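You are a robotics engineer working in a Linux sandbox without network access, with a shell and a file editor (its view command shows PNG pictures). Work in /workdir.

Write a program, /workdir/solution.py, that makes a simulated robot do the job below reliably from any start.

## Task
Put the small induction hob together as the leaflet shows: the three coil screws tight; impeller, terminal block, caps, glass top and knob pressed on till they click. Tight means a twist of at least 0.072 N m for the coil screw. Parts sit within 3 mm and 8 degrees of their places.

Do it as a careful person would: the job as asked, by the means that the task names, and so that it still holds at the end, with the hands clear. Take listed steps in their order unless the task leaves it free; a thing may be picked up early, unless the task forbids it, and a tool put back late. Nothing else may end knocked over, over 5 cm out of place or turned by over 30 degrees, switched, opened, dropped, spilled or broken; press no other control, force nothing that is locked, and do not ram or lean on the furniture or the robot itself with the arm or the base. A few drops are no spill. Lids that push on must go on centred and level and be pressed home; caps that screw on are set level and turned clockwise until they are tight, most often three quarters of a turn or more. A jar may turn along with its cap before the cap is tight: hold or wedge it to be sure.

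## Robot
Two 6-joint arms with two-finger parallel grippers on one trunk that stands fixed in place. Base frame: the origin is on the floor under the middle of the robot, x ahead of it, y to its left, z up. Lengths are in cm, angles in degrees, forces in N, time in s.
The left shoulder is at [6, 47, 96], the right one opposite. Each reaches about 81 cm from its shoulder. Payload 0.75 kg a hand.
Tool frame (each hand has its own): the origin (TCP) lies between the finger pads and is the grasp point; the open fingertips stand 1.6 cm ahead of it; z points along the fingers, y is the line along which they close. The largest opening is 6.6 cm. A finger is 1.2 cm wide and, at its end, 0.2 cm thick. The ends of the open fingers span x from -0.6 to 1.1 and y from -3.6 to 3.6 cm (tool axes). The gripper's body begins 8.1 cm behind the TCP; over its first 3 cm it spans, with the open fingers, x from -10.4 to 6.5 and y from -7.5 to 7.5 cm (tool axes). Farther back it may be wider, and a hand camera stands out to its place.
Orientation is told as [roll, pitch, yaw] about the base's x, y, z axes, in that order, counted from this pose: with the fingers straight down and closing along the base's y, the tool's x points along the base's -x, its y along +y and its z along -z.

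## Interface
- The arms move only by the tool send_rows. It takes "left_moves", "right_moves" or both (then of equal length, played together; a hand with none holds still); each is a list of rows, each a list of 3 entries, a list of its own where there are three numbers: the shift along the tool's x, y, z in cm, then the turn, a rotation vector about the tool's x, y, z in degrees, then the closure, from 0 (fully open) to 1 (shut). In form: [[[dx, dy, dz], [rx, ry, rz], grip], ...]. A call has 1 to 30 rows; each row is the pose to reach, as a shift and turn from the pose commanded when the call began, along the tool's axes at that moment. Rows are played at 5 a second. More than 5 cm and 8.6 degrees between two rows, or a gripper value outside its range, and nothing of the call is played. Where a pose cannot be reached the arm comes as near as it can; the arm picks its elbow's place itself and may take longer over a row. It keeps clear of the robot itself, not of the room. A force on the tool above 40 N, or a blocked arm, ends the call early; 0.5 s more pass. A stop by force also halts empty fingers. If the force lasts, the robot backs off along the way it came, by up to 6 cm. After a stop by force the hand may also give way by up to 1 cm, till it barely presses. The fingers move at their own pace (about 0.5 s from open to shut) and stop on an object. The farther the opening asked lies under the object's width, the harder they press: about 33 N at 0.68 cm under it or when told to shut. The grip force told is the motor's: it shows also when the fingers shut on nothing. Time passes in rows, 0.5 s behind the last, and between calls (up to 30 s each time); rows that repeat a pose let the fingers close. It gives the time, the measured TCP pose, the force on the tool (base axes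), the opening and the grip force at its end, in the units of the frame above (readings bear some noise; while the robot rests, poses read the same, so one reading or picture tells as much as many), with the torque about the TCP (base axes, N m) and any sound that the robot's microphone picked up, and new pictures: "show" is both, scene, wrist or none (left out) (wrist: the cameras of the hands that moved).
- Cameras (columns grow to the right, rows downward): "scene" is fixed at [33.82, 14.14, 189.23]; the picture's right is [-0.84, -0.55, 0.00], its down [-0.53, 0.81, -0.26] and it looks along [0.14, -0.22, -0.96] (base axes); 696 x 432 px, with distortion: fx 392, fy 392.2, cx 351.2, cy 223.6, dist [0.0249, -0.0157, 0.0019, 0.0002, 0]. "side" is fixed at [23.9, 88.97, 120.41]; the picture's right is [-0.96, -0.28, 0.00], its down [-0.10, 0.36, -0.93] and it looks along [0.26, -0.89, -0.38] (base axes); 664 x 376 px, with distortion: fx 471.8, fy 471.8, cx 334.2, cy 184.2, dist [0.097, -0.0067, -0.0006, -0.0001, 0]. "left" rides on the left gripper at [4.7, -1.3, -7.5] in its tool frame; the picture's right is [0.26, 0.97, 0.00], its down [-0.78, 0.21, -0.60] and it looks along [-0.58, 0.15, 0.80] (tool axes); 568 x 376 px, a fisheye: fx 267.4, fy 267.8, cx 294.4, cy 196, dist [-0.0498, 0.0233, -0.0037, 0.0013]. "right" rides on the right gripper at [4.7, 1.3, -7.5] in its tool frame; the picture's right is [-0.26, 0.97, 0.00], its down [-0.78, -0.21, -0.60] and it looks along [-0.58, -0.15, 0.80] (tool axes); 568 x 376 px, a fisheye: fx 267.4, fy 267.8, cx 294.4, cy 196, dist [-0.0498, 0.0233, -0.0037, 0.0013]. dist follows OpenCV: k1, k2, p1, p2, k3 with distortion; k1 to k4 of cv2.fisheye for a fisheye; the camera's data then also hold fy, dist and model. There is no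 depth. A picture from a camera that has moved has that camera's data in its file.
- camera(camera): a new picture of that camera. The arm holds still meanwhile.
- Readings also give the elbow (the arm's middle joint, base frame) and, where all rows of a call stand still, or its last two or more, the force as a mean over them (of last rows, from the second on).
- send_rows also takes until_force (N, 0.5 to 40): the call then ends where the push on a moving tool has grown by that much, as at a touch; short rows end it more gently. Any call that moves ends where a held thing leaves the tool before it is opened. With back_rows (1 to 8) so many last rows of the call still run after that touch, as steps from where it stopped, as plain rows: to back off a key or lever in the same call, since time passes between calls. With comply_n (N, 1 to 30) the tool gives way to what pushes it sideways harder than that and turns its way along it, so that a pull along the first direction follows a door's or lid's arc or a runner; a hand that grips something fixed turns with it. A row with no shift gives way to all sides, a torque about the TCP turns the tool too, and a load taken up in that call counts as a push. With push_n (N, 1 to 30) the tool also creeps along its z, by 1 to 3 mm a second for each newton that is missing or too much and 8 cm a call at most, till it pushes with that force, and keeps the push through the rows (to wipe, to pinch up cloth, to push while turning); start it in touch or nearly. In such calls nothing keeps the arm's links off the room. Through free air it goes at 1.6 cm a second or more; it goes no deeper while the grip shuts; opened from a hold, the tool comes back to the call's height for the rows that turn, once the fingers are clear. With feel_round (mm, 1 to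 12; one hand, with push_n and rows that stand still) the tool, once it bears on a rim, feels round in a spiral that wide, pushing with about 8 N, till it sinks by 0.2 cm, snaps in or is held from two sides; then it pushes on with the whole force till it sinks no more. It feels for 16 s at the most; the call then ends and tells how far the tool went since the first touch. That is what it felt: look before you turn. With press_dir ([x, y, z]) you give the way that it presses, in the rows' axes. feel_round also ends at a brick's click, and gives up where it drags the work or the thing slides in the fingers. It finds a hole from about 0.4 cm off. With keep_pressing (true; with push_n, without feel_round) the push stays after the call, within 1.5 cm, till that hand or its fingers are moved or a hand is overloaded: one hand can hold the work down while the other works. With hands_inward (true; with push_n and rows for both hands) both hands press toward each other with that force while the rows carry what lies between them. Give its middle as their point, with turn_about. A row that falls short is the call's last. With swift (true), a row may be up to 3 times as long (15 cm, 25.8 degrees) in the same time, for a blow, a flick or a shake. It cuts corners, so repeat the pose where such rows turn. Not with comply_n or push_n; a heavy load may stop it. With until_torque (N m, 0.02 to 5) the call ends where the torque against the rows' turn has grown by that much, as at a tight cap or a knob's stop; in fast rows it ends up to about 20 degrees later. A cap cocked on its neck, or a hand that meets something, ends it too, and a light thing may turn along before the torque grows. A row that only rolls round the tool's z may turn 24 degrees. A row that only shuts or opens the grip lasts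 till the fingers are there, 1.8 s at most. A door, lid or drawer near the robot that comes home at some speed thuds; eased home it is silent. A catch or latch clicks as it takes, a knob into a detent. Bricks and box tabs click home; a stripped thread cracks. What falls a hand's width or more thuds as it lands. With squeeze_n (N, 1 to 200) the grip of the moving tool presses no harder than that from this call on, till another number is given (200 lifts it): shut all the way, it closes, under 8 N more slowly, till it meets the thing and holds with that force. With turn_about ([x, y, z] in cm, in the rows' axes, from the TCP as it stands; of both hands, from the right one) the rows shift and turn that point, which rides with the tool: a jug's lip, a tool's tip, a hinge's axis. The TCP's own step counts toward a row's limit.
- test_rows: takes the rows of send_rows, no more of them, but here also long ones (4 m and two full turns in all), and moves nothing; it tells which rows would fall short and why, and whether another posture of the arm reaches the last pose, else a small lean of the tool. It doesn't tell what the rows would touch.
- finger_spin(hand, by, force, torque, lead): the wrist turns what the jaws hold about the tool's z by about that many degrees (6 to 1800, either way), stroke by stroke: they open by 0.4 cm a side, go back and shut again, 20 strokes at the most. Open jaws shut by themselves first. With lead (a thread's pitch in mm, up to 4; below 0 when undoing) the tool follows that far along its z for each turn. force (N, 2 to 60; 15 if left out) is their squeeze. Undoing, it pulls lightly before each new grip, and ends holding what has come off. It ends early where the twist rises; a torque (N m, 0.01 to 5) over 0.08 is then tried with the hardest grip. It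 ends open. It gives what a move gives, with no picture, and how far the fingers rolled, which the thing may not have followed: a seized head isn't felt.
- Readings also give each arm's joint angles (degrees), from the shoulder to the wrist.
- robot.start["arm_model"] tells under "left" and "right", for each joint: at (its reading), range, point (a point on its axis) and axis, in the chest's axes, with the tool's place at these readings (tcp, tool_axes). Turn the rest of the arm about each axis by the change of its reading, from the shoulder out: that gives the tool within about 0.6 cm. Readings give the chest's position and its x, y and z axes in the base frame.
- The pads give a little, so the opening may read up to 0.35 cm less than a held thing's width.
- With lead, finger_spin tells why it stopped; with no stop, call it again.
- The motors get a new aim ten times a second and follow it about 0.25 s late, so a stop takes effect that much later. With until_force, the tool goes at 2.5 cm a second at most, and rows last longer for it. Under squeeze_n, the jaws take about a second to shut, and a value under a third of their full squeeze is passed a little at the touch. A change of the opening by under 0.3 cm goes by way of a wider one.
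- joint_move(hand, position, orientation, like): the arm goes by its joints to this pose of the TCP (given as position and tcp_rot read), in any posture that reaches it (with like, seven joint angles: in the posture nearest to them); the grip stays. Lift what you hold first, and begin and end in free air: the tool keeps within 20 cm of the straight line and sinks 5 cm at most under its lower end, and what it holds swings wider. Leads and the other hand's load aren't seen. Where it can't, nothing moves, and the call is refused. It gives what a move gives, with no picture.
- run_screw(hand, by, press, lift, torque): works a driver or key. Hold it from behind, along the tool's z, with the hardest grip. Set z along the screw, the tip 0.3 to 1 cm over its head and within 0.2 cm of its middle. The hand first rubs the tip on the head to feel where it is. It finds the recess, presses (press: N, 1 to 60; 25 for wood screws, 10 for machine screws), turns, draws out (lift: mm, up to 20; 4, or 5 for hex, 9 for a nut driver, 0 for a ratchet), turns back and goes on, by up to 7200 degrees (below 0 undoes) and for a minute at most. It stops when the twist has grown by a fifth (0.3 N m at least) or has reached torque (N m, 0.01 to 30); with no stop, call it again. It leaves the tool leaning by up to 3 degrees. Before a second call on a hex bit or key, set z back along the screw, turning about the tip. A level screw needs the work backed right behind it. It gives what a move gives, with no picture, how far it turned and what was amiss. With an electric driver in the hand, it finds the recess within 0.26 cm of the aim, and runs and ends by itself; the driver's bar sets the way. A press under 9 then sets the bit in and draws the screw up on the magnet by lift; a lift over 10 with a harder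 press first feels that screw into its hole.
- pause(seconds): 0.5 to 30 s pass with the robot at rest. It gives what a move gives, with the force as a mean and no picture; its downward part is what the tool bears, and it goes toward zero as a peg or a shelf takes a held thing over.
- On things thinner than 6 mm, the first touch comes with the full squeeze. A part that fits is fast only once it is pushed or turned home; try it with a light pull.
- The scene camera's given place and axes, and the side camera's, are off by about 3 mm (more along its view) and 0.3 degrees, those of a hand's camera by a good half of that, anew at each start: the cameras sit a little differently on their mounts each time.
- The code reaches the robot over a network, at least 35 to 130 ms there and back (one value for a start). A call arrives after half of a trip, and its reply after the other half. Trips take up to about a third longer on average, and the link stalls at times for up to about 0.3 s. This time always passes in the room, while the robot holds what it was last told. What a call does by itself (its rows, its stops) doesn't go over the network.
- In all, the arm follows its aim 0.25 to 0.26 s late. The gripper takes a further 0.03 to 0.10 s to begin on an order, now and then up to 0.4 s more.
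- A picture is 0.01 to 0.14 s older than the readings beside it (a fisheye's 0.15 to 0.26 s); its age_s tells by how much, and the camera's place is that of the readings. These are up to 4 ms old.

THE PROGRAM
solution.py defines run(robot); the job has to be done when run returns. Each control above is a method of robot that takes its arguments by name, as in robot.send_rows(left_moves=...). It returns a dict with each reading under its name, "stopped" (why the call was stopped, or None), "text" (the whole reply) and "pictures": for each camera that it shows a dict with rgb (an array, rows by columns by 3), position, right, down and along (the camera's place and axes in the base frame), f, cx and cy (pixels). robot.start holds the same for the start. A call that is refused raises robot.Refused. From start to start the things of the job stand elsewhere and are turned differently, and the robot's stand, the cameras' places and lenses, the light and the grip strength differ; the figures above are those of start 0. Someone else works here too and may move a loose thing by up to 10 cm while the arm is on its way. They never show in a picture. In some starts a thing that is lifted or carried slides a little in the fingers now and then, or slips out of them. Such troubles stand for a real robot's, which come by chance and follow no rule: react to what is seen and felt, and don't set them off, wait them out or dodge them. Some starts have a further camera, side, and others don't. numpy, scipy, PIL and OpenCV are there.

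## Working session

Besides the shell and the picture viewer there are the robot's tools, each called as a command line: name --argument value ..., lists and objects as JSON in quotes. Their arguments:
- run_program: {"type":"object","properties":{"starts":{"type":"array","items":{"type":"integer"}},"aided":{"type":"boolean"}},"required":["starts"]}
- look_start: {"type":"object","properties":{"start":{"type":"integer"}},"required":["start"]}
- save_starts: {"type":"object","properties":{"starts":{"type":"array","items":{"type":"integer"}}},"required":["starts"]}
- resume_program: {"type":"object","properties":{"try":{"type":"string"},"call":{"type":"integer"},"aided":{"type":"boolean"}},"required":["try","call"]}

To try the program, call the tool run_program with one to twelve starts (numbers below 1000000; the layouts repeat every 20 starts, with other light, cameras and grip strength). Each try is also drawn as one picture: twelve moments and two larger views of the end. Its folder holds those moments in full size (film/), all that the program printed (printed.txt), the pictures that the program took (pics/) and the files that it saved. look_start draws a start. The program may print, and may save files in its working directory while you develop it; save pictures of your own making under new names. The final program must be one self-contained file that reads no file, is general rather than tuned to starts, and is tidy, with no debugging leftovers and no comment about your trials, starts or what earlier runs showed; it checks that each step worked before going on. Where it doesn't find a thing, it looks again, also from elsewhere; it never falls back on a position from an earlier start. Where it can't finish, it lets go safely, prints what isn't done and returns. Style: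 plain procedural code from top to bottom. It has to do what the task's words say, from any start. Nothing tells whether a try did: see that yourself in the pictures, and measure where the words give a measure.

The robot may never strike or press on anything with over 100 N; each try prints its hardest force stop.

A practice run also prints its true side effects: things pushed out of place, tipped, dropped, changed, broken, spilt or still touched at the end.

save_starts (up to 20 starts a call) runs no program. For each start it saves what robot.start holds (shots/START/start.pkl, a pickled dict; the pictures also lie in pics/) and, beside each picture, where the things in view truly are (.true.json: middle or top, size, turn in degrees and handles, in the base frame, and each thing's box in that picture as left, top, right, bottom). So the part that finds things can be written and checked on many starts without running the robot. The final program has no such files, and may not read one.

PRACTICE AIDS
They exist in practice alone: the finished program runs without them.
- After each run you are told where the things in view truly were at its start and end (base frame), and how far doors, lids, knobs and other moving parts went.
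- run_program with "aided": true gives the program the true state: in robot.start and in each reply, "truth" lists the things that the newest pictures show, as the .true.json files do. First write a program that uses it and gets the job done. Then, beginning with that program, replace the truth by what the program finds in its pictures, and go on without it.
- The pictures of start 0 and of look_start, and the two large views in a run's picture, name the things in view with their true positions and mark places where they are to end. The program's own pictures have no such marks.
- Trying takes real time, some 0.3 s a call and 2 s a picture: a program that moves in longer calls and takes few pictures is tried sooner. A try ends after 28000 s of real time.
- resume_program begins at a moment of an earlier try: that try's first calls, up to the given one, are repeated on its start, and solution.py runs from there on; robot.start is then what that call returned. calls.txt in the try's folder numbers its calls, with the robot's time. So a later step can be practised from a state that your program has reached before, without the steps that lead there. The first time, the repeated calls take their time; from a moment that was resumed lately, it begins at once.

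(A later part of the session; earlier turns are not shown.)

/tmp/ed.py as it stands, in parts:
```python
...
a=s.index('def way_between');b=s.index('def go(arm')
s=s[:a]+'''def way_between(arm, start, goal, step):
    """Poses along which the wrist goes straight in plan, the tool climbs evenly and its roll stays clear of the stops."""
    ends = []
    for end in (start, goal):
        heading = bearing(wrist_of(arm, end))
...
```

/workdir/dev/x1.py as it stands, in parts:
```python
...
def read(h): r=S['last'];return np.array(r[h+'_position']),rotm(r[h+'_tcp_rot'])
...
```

```bash
cd /workdir && cat mk.sh && cat dev/x12.py && cat dev/x9.py && wc -l src/* dev/spy.py
```

```text
#!/bin/bash
# mk.sh [harness] : builds solution.py
cd /workdir; cat $(ls src/*.py | sed 's/b_/b1_/' | sort | sed 's/b1_/b_/') ${1:+dev/spy.py dev/$1.py} > solution.py; python -m py_compile solution.py && wc -l solution.py
START=int(os.getcwd().split('start')[-1])
DROPS={47:{'coil':.35},48:{'coil':.65},49:{'coil':1.,'aside':.5},50:{'power module':.8},51:{'drive':1.},52:{'key strip':.6,'back':.7},53:{'fan frame':.9},54:{'glass':0}}.get(START,{})
def spill(key,arm,goal):
    if key in DROPS:
        s=DROPS.pop(key);go(arm,aloft(arm,aimed(arm)))
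        w=way_between(arm,aimed(arm),aloft(arm,goal),.5);go(arm,w[int(s*(len(w)-1))])
        note('TEST DROP',key,six_of(arm.pose@arm.held))
        try: set_gap([arm],arm.gap+1.2);stay(arm,4)
        except Setback: pass
        set_gap([arm],0);raise Setback('test drop')
_set_in,_drive,_set_down,_carry=set_in,drive_screw,set_down,carry_glass
def set_in(arm,part,seat,how): spill(part.name,arm,bench.base.pose@seat@inv(arm.held));_set_in(arm,part,seat,how)
def drive_screw(arm,place):
    if place==STEPS[18][1]: spill('drive',arm,shift(*carry(bench.base.pose,place)-working_point(arm,arm.pose))@arm.pose)
    _drive(arm,place)
def set_down(arm,place):
    if arm.cargo is bench.driver: spill('back' if place is bench.driver_home else 'aside',arm,place@inv(arm.held))
    _set_down(arm,place)
def carry_glass(holds,goal):
    if 'glass' in DROPS:
        DROPS.pop('glass');_carry(holds,felt_pose(holds));a=arms['left'];note('TEST DROP glass')
        try: set_gap([a],6.4);stay(a,4)
        except Setback: pass
        set_gap([a],0);raise Setback('test drop')
    _carry(holds,goal)
def main():
    for i,t in enumerate(list_tasks()):
        if not persevere(*t): return persevere('x',withdraw)
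        keep(f't{i+1}')
    print('DONE')
RESUME=None
def main():
    for i,t in enumerate(list_tasks()):
        if not persevere(*t): return
        keep(f't{i+1}')
    print('DONE')
    68 src/a_math.py
   137 src/b2_kit.py
   127 src/b_solids.py
   301 src/c_arm.py
   281 src/d_vision.py
   300 src/e_survey.py
   189 src/f_plan.py
   216 src/g_slide.py
   257 src/h_fit.py
   179 src/i_screws.py
   162 src/j_glass.py
    96 src/k_run.py
    46 dev/spy.py
  2359 total
```

```bash
cd /workdir && cat dev/spy.py
```

```text
import pickle,time
np.set_printoptions(suppress=True,linewidth=200,precision=2)
LOG=[];TAG=['']
def stash(rgb,c):
    f=open('rgb.bin','ab');o=f.tell();b=cv2.imencode('.png',np.asarray(rgb,np.uint8),[cv2.IMWRITE_PNG_COMPRESSION,1])[1].tobytes();f.write(b);f.close();return (os.path.abspath('rgb.bin'),o,len(b))
class Spy:
    def __init__(s,r): s.r=r;s.start=r.start;s.Refused=r.Refused;s.last=r.start;s.note('start',{},r.start)
    def note(s,n,kw,r):
        if 'time' in r: s.last=r
        d={k:v for k,v in {**s.last,**r}.items() if k!='pictures'};d['pictures']={c:{**p,'rgb':stash(p['rgb'],c)} for c,p in (r.get('pictures') or {}).items()};d['tag']=TAG[0];d['call']=n;d['kw']={k:v for k,v in kw.items() if 'moves' not in k}
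        d['aim']={h:a.aim.copy() for h,a in arms.items() if hasattr(a,'aim')};d['cmd']={h:a.command for h,a in arms.items()};LOG.append(d)
        x=' | '.join(l for l in r['text'].split('\n') if not any(l.startswith(k) for k in ('time','left_','right_','chest','left joints allow','right joints allow','stops so far')))
        if x and n not in('camera','start'): note('>>',x[:300])
        return r
    def __getattr__(s,n): return lambda **kw:s.note(n,kw,getattr(s.r,n)(**kw))
def say(a,t=''): print(len(LOG)-1,t,'t',link.time,'tip',carry(a.pose,FINGERTIP),'miss',miss(a,aimed(a)),'F',a.force,'gap',a.gap,a.grip_force)
import os,traceback,sys,types
_m=sys.modules['kit']=types.ModuleType('kit');_m.Solid=Solid;Solid.__module__='kit'
def keep(name):
    n=len(LOG)-1+BASECALL[0];pickle.dump((n,arms,vars(bench)),open(f'state_{name}.pkl','wb'));note('STATE',name,time.strftime('%H:%M:%S'),'cpu',round(time.process_time()))
BASECALL=[0]
def recall(path):
    _recall(path);link.catches=bench.catches
    for a in arms.values(): vars(a).setdefault("held",None)
    for t in bench.things:
        if t is not bench.base: t.shape=KINDS[t.name].shape
def _recall(path):
    n,a,b=pickle.load(open(path,'rb'));arms.update(a);vars(bench).update(b);BASECALL[0]=n
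_look=look;VIEWS=[]
def look(arm=None):
    v=_look(arm);VIEWS.append(dict(i=len(LOG)-1,t=link.time,hand=arm and arm.name,errors={h:a.errors for h,a in arms.items()},mounts={h:a.mount for h,a in arms.items()},board=bench.board and bench.board.pose,things=[(t.name,t.pose) for t in bench.things],solids=bench.base and list(bench.base.shape)));return v
def note(*words): print(round(link.time), f"c{len(LOG)-1+BASECALL[0]} v{len(VIEWS) - 1}", *[' '.join(str(round(w,2) if isinstance(w,float) else w).split()) for w in words], file=open("notes.txt", "a"))
def mark(): VIEWS[-1]['after']=[(t.name,t.pose) for t in bench.things];VIEWS[-1]['held']={h:a.held for h,a in arms.items()}
def which(robot):
    if isinstance(RESUME,str): return RESUME
    def off(p):
        a=pickle.load(open(p,'rb'))[1];return sum(norm(forward(x,x.q)[:3,3]-robot.start[h+'_position']) for h,x in a.items())
    return min(RESUME,key=off)
def run(robot):
    spy=Spy(robot);link.robot=spy
    try:
        if RESUME: recall(which(robot));take_readings(robot.start)
        else: connect(spy)
        main()
    except Setback as e: print('SETBACK',e);note(traceback.format_exc())
    finally: pickle.dump(LOG,open('log.pkl','wb'));pickle.dump(VIEWS,open('views.pkl','wb'))
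```

```bash
cd /workdir && sed -i '1i RESUME=None' dev/x12.py && ./mk.sh x12 && cat > dev/names.py <<'E'
import sys,symtable,builtins,ast
src=open(sys.argv[1]).read();top=symtable.symtable(src,'s','exec')
glob={s.get_name() for s in top.get_symbols() if s.is_assigned() or s.is_imported() or s.is_namespace()}
used=set()
def walk(t,path):
    for s in t.get_symbols():
        n=s.get_name()
        if s.is_referenced() and (s.is_global() or t is top):
            used.add(n)
            if n not in glob and not hasattr(builtins,n): print('UNDEFINED',path,n)
        if t is not top and t.get_type()=='function' and s.is_local() and not s.is_referenced() and not n.startswith(('_','.')):
            def freein(t):
                return any((n in [x.get_name() for x in c.get_symbols() if x.is_free()]) for c in t.get_children())
            if not freein(t): print('unused local',path,n)
    for c in t.get_children(): walk(c,path+[c.get_name()])
walk(top,[])
print('unused globals',sorted(glob-used-{'run'}))
tree=ast.parse(src)
defs={}
for n in tree.body:
    if isinstance(n,ast.FunctionDef):
        if n.name in defs: print('redefined',n.name)
        defs[n.name]=n
for n in ast.walk(tree):
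    if isinstance(n,ast.Call) and isinstance(n.func,ast.Name) and n.func.id in defs:
        d=defs[n.func.id].args
        if any(isinstance(a,ast.Starred) for a in n.args) or any(k.arg is None for k in n.keywords) or d.vararg: continue
        names=[a.arg for a in d.args];given=names[:len(n.args)]+[k.arg for k in n.keywords]
        if len(n.args)>len(names) or (not d.kwarg and any(k.arg not in names for k in n.keywords)) or any(x not in given for x in names[:len(names)-len(d.defaults)]): print('BAD CALL',n.lineno,n.func.id)
sets={n.attr for n in ast.walk(tree) if isinstance(n,ast.Attribute) and isinstance(n.ctx,ast.Store)}|{k.arg for n in ast.walk(tree) if isinstance(n,ast.Call) for k in n.keywords}
gets={n.attr for n in ast.walk(tree) if isinstance(n,ast.Attribute) and isinstance(n.ctx,ast.Load) and isinstance(n.value,ast.Name) and n.value.id in('arm','bench','thing','part','link','view','how','kind','driver','glass','other','grip','screw')}
print('attrs never set',sorted(gets-sets))
E
python dev/names.py solution.py
```

```text
2390 solution.py
unused local ['moved'] x
unused local ['moved'] y
unused local ['moved'] z
unused local ['edges_of'] heights
unused local ['slats'] half_length
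unused local ['slats'] offset
unused local ['follow'] i
unused local ['go_through'] step
unused local ['roll'] sway
unused local ['roll'] axis
unused local ['finger_sections'] gap
unused local ['finger_sections'] heights
unused local ['ridges_of'] weight
unused local ['refit'] others
unused local ['match'] views
unused local ['match'] score
unused local ['find_board'] rough
unused local ['board_viewpoints'] swing
unused local ['board_viewpoints'] side
unused local ['look_over'] swing
unused local ['base_path'] inward
unused local ['press_on'] point
unused local ['press_on'] clear
unused local ['jiggle'] wrist
unused local ['lay_driver_down'] last
unused local ['see_over_base'] base
unused local ['carry_glass'] path
unused local ['set_glass_on'] height
unused local ['stash'] c
unused globals ['say']
redefined look
redefined run
redefined set_in
redefined drive_screw
redefined set_down
redefined carry_glass
attrs never set ['feet', 'lean', 'opening', 'period', 'tint', 'tip', 'width', 'yaws']
```

```bash
cd /workdir && cat src/k_run.py src/j_glass.py src/i_screws.py
```

```text
# ----------------------------------------------------------------------------
# The whole job
# ----------------------------------------------------------------------------

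def station_for(number):
    if number not in bench.stations:
        bench.stations = dict(enumerate(plan_stations(STEPS[number:]), number))
        note("stations", *[six_of(station)[[0, 1, 5]].round() for station in bench.stations.values()])
    return bench.stations[number]


def do_step(number):
    """Do one of the steps inside the base, which is first moved to suit it unless the part has fallen onto it."""
    name, place, how = STEPS[number]
    mend_catches()
    if how == "drive" and not is_near(bench.driver.pose, bench.driver_home, 1.6):
        put_driver_back()
    if room_for(BASE_PLAN, bench.base.pose[None], [next_of(name, bench.things)])[0] > -1.5:
        move_base(station_for(number))
    if how == "drive":
        tighten(place)
    else:
        fit_part(name, place, how)


def lay_driver_aside():
    move_driver(beside_board(bench.driver_home))


def put_driver_back():
    move_driver(bench.driver_home)


def withdraw():
    """Open the fingers and take both hands clear of everything."""
    for arm in arms.values():
        if arm.held is not None:
            arm.cargo.pose, arm.cargo.stray = arm.pose @ arm.held, radius_of(arm.cargo.shape) > 4
        let_go([arm], arm.gap + 0.9)
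    if bench.board:
        travel({})


def take_stock():
    """After a setback: find out anew where everything is."""
    if bench.things:
        views, board, poses = look_over(), bench.board.pose, [thing.pose for thing in bench.things]
        refit(bench.board, views, (0.5, 0.5, 0.001, 0.001, 0.001, 1), bench.things)
        note("board", six_of(inv(board) @ bench.board.pose))
        for rest in bench.rests:
            rest.pose = bench.board.pose @ inv(board) @ rest.pose
        for thing in bench.things:
            thing.stray = thing.stray and find_stray(thing, look_round(thing))
        views = blank_out(views, [thing for thing in bench.things if thing.stray])
        locate_surely([thing for thing in bench.things if not thing.stray], views)
        square_up(poses)
        bench.stations = {}


def persevere(task, action, *arguments):
    """Try an action several times; gives whether it came off."""
    for attempt in range(5):
        try:
            if attempt:
                withdraw()
                take_stock()
            action(*arguments)
            return True
        except Exception as setback:
            print(f"Could not {task}: {setback}.")
            note("SETBACK", setback, "" if isinstance(setback, Setback) else traceback.format_exc())
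    return False


def list_tasks():
    return [
        ("find the parts", survey),
        ("slide the glass top aside", put_glass_aside),
        *[("tighten a screw" if how == "drive" else f"fit the {name}", do_step, number) for number, (name, _, how) in enumerate(STEPS)],
        ("lay the screwdriver aside", lay_driver_aside),
        ("set the glass top on", fit_glass),
        ("press the glass top home", press_glass_home),
        ("fit the knob", fit_part, "knob", (STRIP_X, SHAFT_Y, 6.9), "click"),
        ("put the screwdriver back", put_driver_back),
        ("take the hands clear", withdraw),
    ]


def run(robot):
    connect(robot)
    tasks = list_tasks()
    while tasks and persevere(*tasks[0]):
        tasks.pop(0)
    if tasks:
        persevere(*tasks.pop())
    print("Not done: " + ", ".join(task[0] for task in tasks) + "." if tasks else "The hob is put together.")
# ----------------------------------------------------------------------------
# The glass top, which takes both hands
# ----------------------------------------------------------------------------

GLASS_SEAT = shift(z=4.2)
KNOB_HOLE = (STRIP_X, SHAFT_Y, 2.55)

# Both hands lean in from outside, for only so do they reach the far handle.
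CARRYING = {hand: hand_at((HANDLE_X, side * 12.7, 1.15), -side * 90, 40) for hand, side in (("left", 1), ("right", -1))}


def carrying_strain(poses):
    return sum(strain(arms[hand], poses @ hold) for hand, hold in CARRYING.items())


def closing_station():
    """Where the base stands best for both hands to set the glass on it, with room for the glass beside it."""
    others = [thing for thing in lying_about() if thing is not bench.glass]
    stations = on_board(bench.board.pose) @ pose_grid(np.arange(-5, 6, 0.5), np.arange(-10, 3, 0.5), range(-10, 11, 2))
    astray = np.maximum(norm((stations - bench.home)[:, :2, 3], axis=1) - 3.5, 0)
    costs = carrying_strain(stations @ GLASS_SEAT) + 0.6 * stations[:, 1, 3] + np.minimum(2 * astray, 2)
    costs[~stands_firm(stations) | (room_for(BASE_PLAN, stations, others) < 0.6)] = np.inf
    if costs.min() == np.inf:
        raise Setback("there is no room to close the hob")
    return stations[costs.argmin()]


def lifting_costs(places, margin):
    """How awkward it is to take the glass up from each of these places, with a margin to the base."""
    base = thing_at([block(0, 0, 14.5 + margin, 12 + margin, 0, 5.1), drum(*KNOB_HOLE[:2], 0.5 + margin, 0, 8)], bench.base.pose)
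    others = [base, *[thing for thing in lying_about() if thing is not bench.glass]]
    costs = carrying_strain(places)
    costs[(inside_board(places[:, :3, 3]) < 6 + margin) | (room_for(GLASS[:3], places, others) < 0.4)] = np.inf
    for hold in CARRYING.values():
        left = np.flatnonzero(costs < np.inf)
        costs[left[clearance(places[left] @ hold, 6.3, others) < 0]] = np.inf
    return costs


def bring_glass_near():
    """Slide the glass to where both hands reach it beside the base."""
    places = on_board(bench.base.pose) @ pose_grid(range(-16, 0), range(26, 36), range(-50, 1, 3))
    costs = lifting_costs(places, 1.0)
    if costs.min() == np.inf:
        raise Setback("there is no room to take the glass up")
    note("glass place", six_of(places[costs.argmin()]), costs.min())
    move_glass(places[costs.argmin()], lambda pose: lifting_costs(pose[None], 0.1)[0] < costs.min() + 2)


def let_glass_down(holds, seat, heights):
    """Lower the carried glass through heights over its seat, steering the hole for the knob, till something bears it;
    gives where the hole is then, beside its place."""
    correction = np.zeros(3)
    for height in heights:
        follow({hand: [shift(*correction) @ shift(z=height) @ seat @ hold] for hand, hold in holds.items()})
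        error = carry(felt_pose(holds) - seat, KNOB_HOLE)
        note("down", round(height, 2), error, *[arm.force for arm in arms.values()])
        if error[2] > height + 0.35 and max(arm.force[2] for arm in arms.values()) > 3:
            break
        if height > 0.7 and norm(error[:2]) > (0.07 if height > 1.5 else 0.12):
            correction[:2] = np.clip(correction - 0.45 * error, -0.5, 0.5)[:2]
    return error


def see_over_base(holds):
    """The holds, corrected by how both cameras see the carried glass over the base."""
    base, glass, felt = bench.base, bench.glass, felt_pose(holds)
    views = [look(arm) for arm in arms.values()]
    cameras = [view.pose for view in views]

    def arrange(numbers):
        glass.pose = felt @ nudge(numbers[:6])
        for view, camera, error in zip(views, cameras, numbers[6:].reshape(2, 6)):
            view.pose = camera @ nudge(error)

    arrange(np.zeros(18))
    sightings = [sighting(view, thing, (base, glass)) for view in views for thing in (base, glass)]
    numbers = adjust(sightings, arrange, [0.2] * 3 + [0.6] * 3 + [0.12, 0.12, 0.12, 0.3, 0.3, 0.3] * 2)
    note("over base", *[round(support_of([entry]), 2) for entry in sightings], numbers)
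    mark()
    if support_of(sightings) < 0.35:
        raise Setback("the glass top is not seen over the base")
    return {hand: inv(glass.pose) @ arm.pose for hand, arm in arms.items()}


def glass_height(holds):
    """How far the lower of the hands has the glass above the board."""
    return min(tip_of(arms[hand].pose)[2] - tip_of(hold)[2] for hand, hold in holds.items()) - level()


def carry_glass(holds, goal):
    """Take the glass up, step by step so that both hands keep level, and across to over a pose, clear of the hob."""
    for arm in arms.values():
        arm.aim, arm.load = arm.q, np.array([0, 0, 3.0])
    path = track([felt_pose(holds), goal])
    for height in np.arange(10, glass_height(holds) + 0.4, -1)[::-1]:
        follow({hand: [shift(z=height) @ path[0] @ hold] for hand, hold in holds.items()})
        note("lift", height, *[miss(arm, aimed(arm)) for arm in arms.values()], *[arm.force for arm in arms.values()])
        if glass_height(holds) < height - 1.8:
            raise Setback("the glass top does not come up")
    follow({hand: shift(z=10) @ path @ hold for hand, hold in holds.items()})


def set_glass_down(holds, source):
    """Take the glass back to where it came from or, if one hand has lost it, let the other's end down where it is."""
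    holds = {hand: hold for hand, hold in holds.items() if arms[hand].gap > 4}
    if len(holds) == 2 and not is_near(felt_pose(holds), source, 2):
        carry_glass(holds, source)
    if holds:
        bench.glass.pose = on_board(felt_pose(holds))
        let_glass_down(holds, bench.glass.pose, np.arange(glass_height(holds), -0.8, -0.25))


def set_glass_on(holds):
    """Lower the carried glass onto the base, trying next to each spot where it does not go on."""
    seat, tried = on_board(bench.base.pose) @ GLASS_SEAT, []
    while len(tried) < 8 and link.catches >= bench.catches:
        for height in (4.5, 3.6):
            go_through({hand: [shift(z=height) @ seat @ hold] for hand, hold in holds.items()}, 0.5)
            holds = see_over_base(holds)
            for arm in arms.values():
                learn_lead(arm)
        spot = 1.5 * likeliest(tried)
        error = let_glass_down(holds, shift(*spot) @ seat, np.arange(3.3, -0.8, -0.25))
        if error[2] < 0.45 and link.catches >= bench.catches:
            return
        tried.append((spot + error[:2]) / 1.5)
        go_through({hand: [shift(z=2.5) @ arm.pose] for hand, arm in arms.items()}, 0.4)
    raise Setback("the glass top does not go on")


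def fit_glass():
    base, glass, hands = bench.base, bench.glass, list(arms.values())
    mend_catches()
    move_base(closing_station())
    bring_glass_near()
    for arm in hands:
        arm.grip = closure(6.3)
    travel({hand: shift(z=4) @ base.pose @ GLASS_SEAT @ hold for hand, hold in CARRYING.items()})
    confirm(base, [look(arm) for arm in hands])
    mark()
    keep("before")
    holds = take_hold(glass, CARRYING, 6.3, 4.95)
    source = on_board(glass.pose)
    try:
        carry_glass(holds, base.pose)
        set_glass_on(holds)
    except Setback:
        set_glass_down(holds, source)
        raise
    let_go(hands, 6.3)
    build_in(glass, GLASS_SEAT[:3, 3], "click")


def press_glass_home():
    for x, y in (0, 0), (0, 9), (0, -9), (-8, 0):
        if link.catches < bench.catches:
            press_on(carry(GLASS_SEAT, (x, y, GLASS[0].z1)))
    if link.catches < bench.catches:
        raise Setback("the glass top does not click")


# ----------------------------------------------------------------------------
# The screwdriver
# ----------------------------------------------------------------------------

# The driver in the tool's frame as it is picked up: aslant, with the handle's widest place between the pads.
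PICKED = shift(z=0.6) @ turn(y=138) @ turn(z=90) @ shift(z=-BELLY)

# N m: where a screw begins to bite, and where it is surely tight.
SNUG, TIGHT = 0.06, 0.14

# How far the wrist rolls to either side.
STROKE = 150


def swung(held, angle):
    """The held driver, swung between the pads about its widest place."""
    pivot = shift(*carry(held, (0, 0, BELLY)))
    return pivot @ turn(y=angle) @ inv(pivot) @ held


def see_driver(arm):
    """Correct the driver's pose in the hand; gives the view with the driver masked."""
    view, fits = look(arm), []
    for angle in sorted(range(-60, 61, 4), key=abs):
        if abs(angle) <= 16 or max(fit[0] for fit in fits) < 0.64:
            driver = thing_at(moved(UPRIGHT_DRIVER, 0, 0, -BELLY), view.tool.pose @ swung(arm.held, angle) @ shift(z=BELLY))
            fits.append((refit(driver, [view], (0.05, 0.25, 0.3, 2, 1, 1)), driver))
    support, driver = max(fits, key=lambda fit: fit[0])
    if support < 0.5:
        raise Setback("the screwdriver is not seen in the hand")
    arm.held = inv(view.tool.pose) @ driver.pose @ shift(z=-BELLY)
    note("driver", round(support, 2), arm.held[:3, 3], carry(arm.held, (0, 0, BELLY)), arm.gap)
    mark()
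    return blank_out([view], [driver])[0]


def see_lying(arm):
    """Correct the lying driver's place by a close picture."""
    arm.grip = closure(4.8)
    travel({arm.name: bench.driver.pose @ hand_at((0, 0, 6), -90, -15)})
    lying = thing_at(UPRIGHT_DRIVER, bench.driver.pose @ LYING)
    support = refit(lying, [look(arm)], (0.5, 0.08, 0.5, 0.7, 4, 0.5))
    note("lying", support, six_of(inv(bench.driver.pose) @ lying.pose @ inv(LYING)))
    if support < 0.6:
        raise Setback("the screwdriver is not where it was")
    bench.driver.pose = shift(z=bench.driver.pose[2, 3] - level()) @ on_board(lying.pose @ inv(LYING))


def beside_board(pose):
    """The place on the table beyond the board's nearer end."""
    local = inv(bench.board.pose) @ pose
    local[1:3, 3] = np.sign(local[1, 3]) * (BOARD[0].hy + 9), BOARD[0].z0
    return bench.board.pose @ local


def take_driver(arm):
    """Pick the lying driver up by its handle, aslant."""
    see_lying(arm)
    goal = bench.driver.pose @ LYING @ inv(PICKED)
    go_through({arm.name: [shift(z=z) @ goal for z in (4.5, 3)]})
    home_in(arm, goal, (2.4, 1.6, 0.7, 0))
    if miss(arm, goal)[2] > 0.5:
        raise Setback("the fingers find no room round the screwdriver")
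    set_gap([arm], 0)
    if abs(arm.gap - 3.35) > 0.3:
        raise Setback("the fingers missed the screwdriver")
    arm.cargo, arm.held = bench.driver, PICKED
    go(arm, shift(z=7) @ goal, 1.5)


def straightening(held, count):
    """Holds through which the driver swings till its tip is on the wrist's axis."""
    belly = carry(held, (0, 0, BELLY))
    angle = -np.degrees(np.arcsin(belly[0] / BELLY)) - bearing((held[:3, 3] - belly)[::-2])
    return [swung(held, part) for part in np.linspace(0, angle, count)]


def straighten_driver(arm):
    """Stand the held driver on its tip and, with a loose grip, swing the hand upright over it."""
    spot = bench.driver.pose @ shift(y=-1)
    for _ in range(4):
        go(arm, shift(z=1.5) @ spot @ inv(arm.held))
        lower(arm, spot @ inv(arm.held))
        standing = shift(*working_point(arm, arm.pose)) @ turn(z=yaw_of(spot))
        holds = straightening(arm.held, 16)
        set_gap([arm], 0, 12)
        arm.load, arm.held = np.array([0, 0, -6]), holds[-1]
        follow({arm.name: [standing @ inv(hold) for hold in holds]})
        for _ in range(2):
            note("swing", miss(arm, standing @ inv(arm.held)), arm.force)
            follow({arm.name: [shift(*-miss(arm, standing @ inv(arm.held))[:2]) @ aimed(arm)]})
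        note("swing", miss(arm, standing @ inv(arm.held)), arm.force)
        relax([arm])
        set_gap([arm], 0)
        arm.load = np.zeros(3)
        go(arm, shift(z=1.5) @ aimed(arm), 0.6)
        see_driver(arm)
        if abs(arm.held[0, 3]) < 0.4:
            return
    raise Setback("the screwdriver does not come straight")


def move_driver(place):
    """Carry the lying driver to another place, by its handle or else by its shank."""
    driver = bench.driver
    way = best_way(driver, inv(bench.base.pose) @ place)
    note("----", "driver", way.arm.name, round(tilt_of(way.take @ DOWN)), way.grip.width)
    pick_up(driver, way.arm, way.grip, way.take)
    set_down(way.arm, place)
    let_go([way.arm], way.grip.opening)
    driver.pose, driver.stray = place, True
    see_lying(way.arm)


def lay_driver_down(arm, place):
    """Set the upright driver's tip down at a place, and lower the handle so that it swings flat."""
    bench.driver.pose = place
    if arm.held[0, 3] > 1.3:
        straighten_driver(arm)
    last = bench.driver.pose @ LYING @ inv(PICKED) @ shift(*carry(PICKED - arm.held, (0, 0, BELLY)))
    arc = [bench.driver.pose @ shift(0, *polar(BELLY, rise) - polar(BELLY, 10)) @ inv(bench.driver.pose) @ last for rise in np.linspace(50, 12, 14)]
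    travel({arm.name: shift(z=2) @ arc[0]})
    go(arm, arc[0], 0.5)
    follow({arm.name: arc})
    let_go([arm], 4.8)
    see_lying(arm)


def drive_screw(arm, place):
    """Run a screw down with quick strokes of the wrist till it bites, then with slow ones till it is tight."""
    head = np.add(place, (0, 0, 1.6))

    def pose_at(height):
        point = carry(bench.base.pose, head)
        axis = turn(z=bearing(point - arm.shoulder)) @ turn(y=-driving_lean(arm, point))
        return shift(z=height) @ shift(*point) @ axis @ turn(z=STROKE) @ DOWN @ shift(*-arm.held[:3, 3])

    travel({arm.name: pose_at(2.5)})
    snug = tight = False
    for _ in range(18):
        go(arm, pose_at(1.2), 1)
        confirm(bench.base, [see_driver(arm)], 0.15)
        mark()
        if tight:
            return
        tip = arm.held[:3, 3]
        if norm(tip[:2]) > 1.1 or abs(tip[2] - BELLY - 0.1) > 1:
            raise Setback("the screwdriver has shifted in the hand")
        home_in(arm, pose_at(0), (0.8, 0.5))
        touch = head[2] + lower(arm, pose_at(0))
        note("touch", round(touch, 2), miss(arm, pose_at(0)), arm.force)
        if touch < place[2] + 0.45:
            raise Setback("there is no screw under the screwdriver")
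        head[2] = np.clip(touch, head[2] - 0.25, head[2] + 0.1)
        if snug:
            stopped = roll(arm, 130, 4.5, tip, until_torque=TIGHT)
        else:
            stopped = roll(arm, 2 * STROKE, 15.5, tip, np.clip(tip[0], -0.5, 0.5), until_torque=SNUG, swift=True)
        depth = working_point(arm, arm.pose)[2] - carry(bench.base.pose, place)[2]
        note("rolled", snug, stopped, arm.q[5], np.r_[miss(arm, pose_at(0))[:2], depth + 3.1], arm.force)
        tight = snug and stopped and 0.45 < depth < 1.3
        snug = stopped
        go(arm, shift(z=2.2) @ arm.pose, 0.8)
        roll(arm, -STROKE - arm.q[5])
    raise Setback("a screw does not get tight")


def tighten(place):
    """Take the driver, tighten one screw, and lay the driver down again."""
    arm = nearest_arm(bench.driver)
    take_driver(arm)
    try:
        straighten_driver(arm)
        drive_screw(arm, place)
    finally:
        if arm.gap > 2:
            lay_driver_down(arm, bench.driver_home)
```

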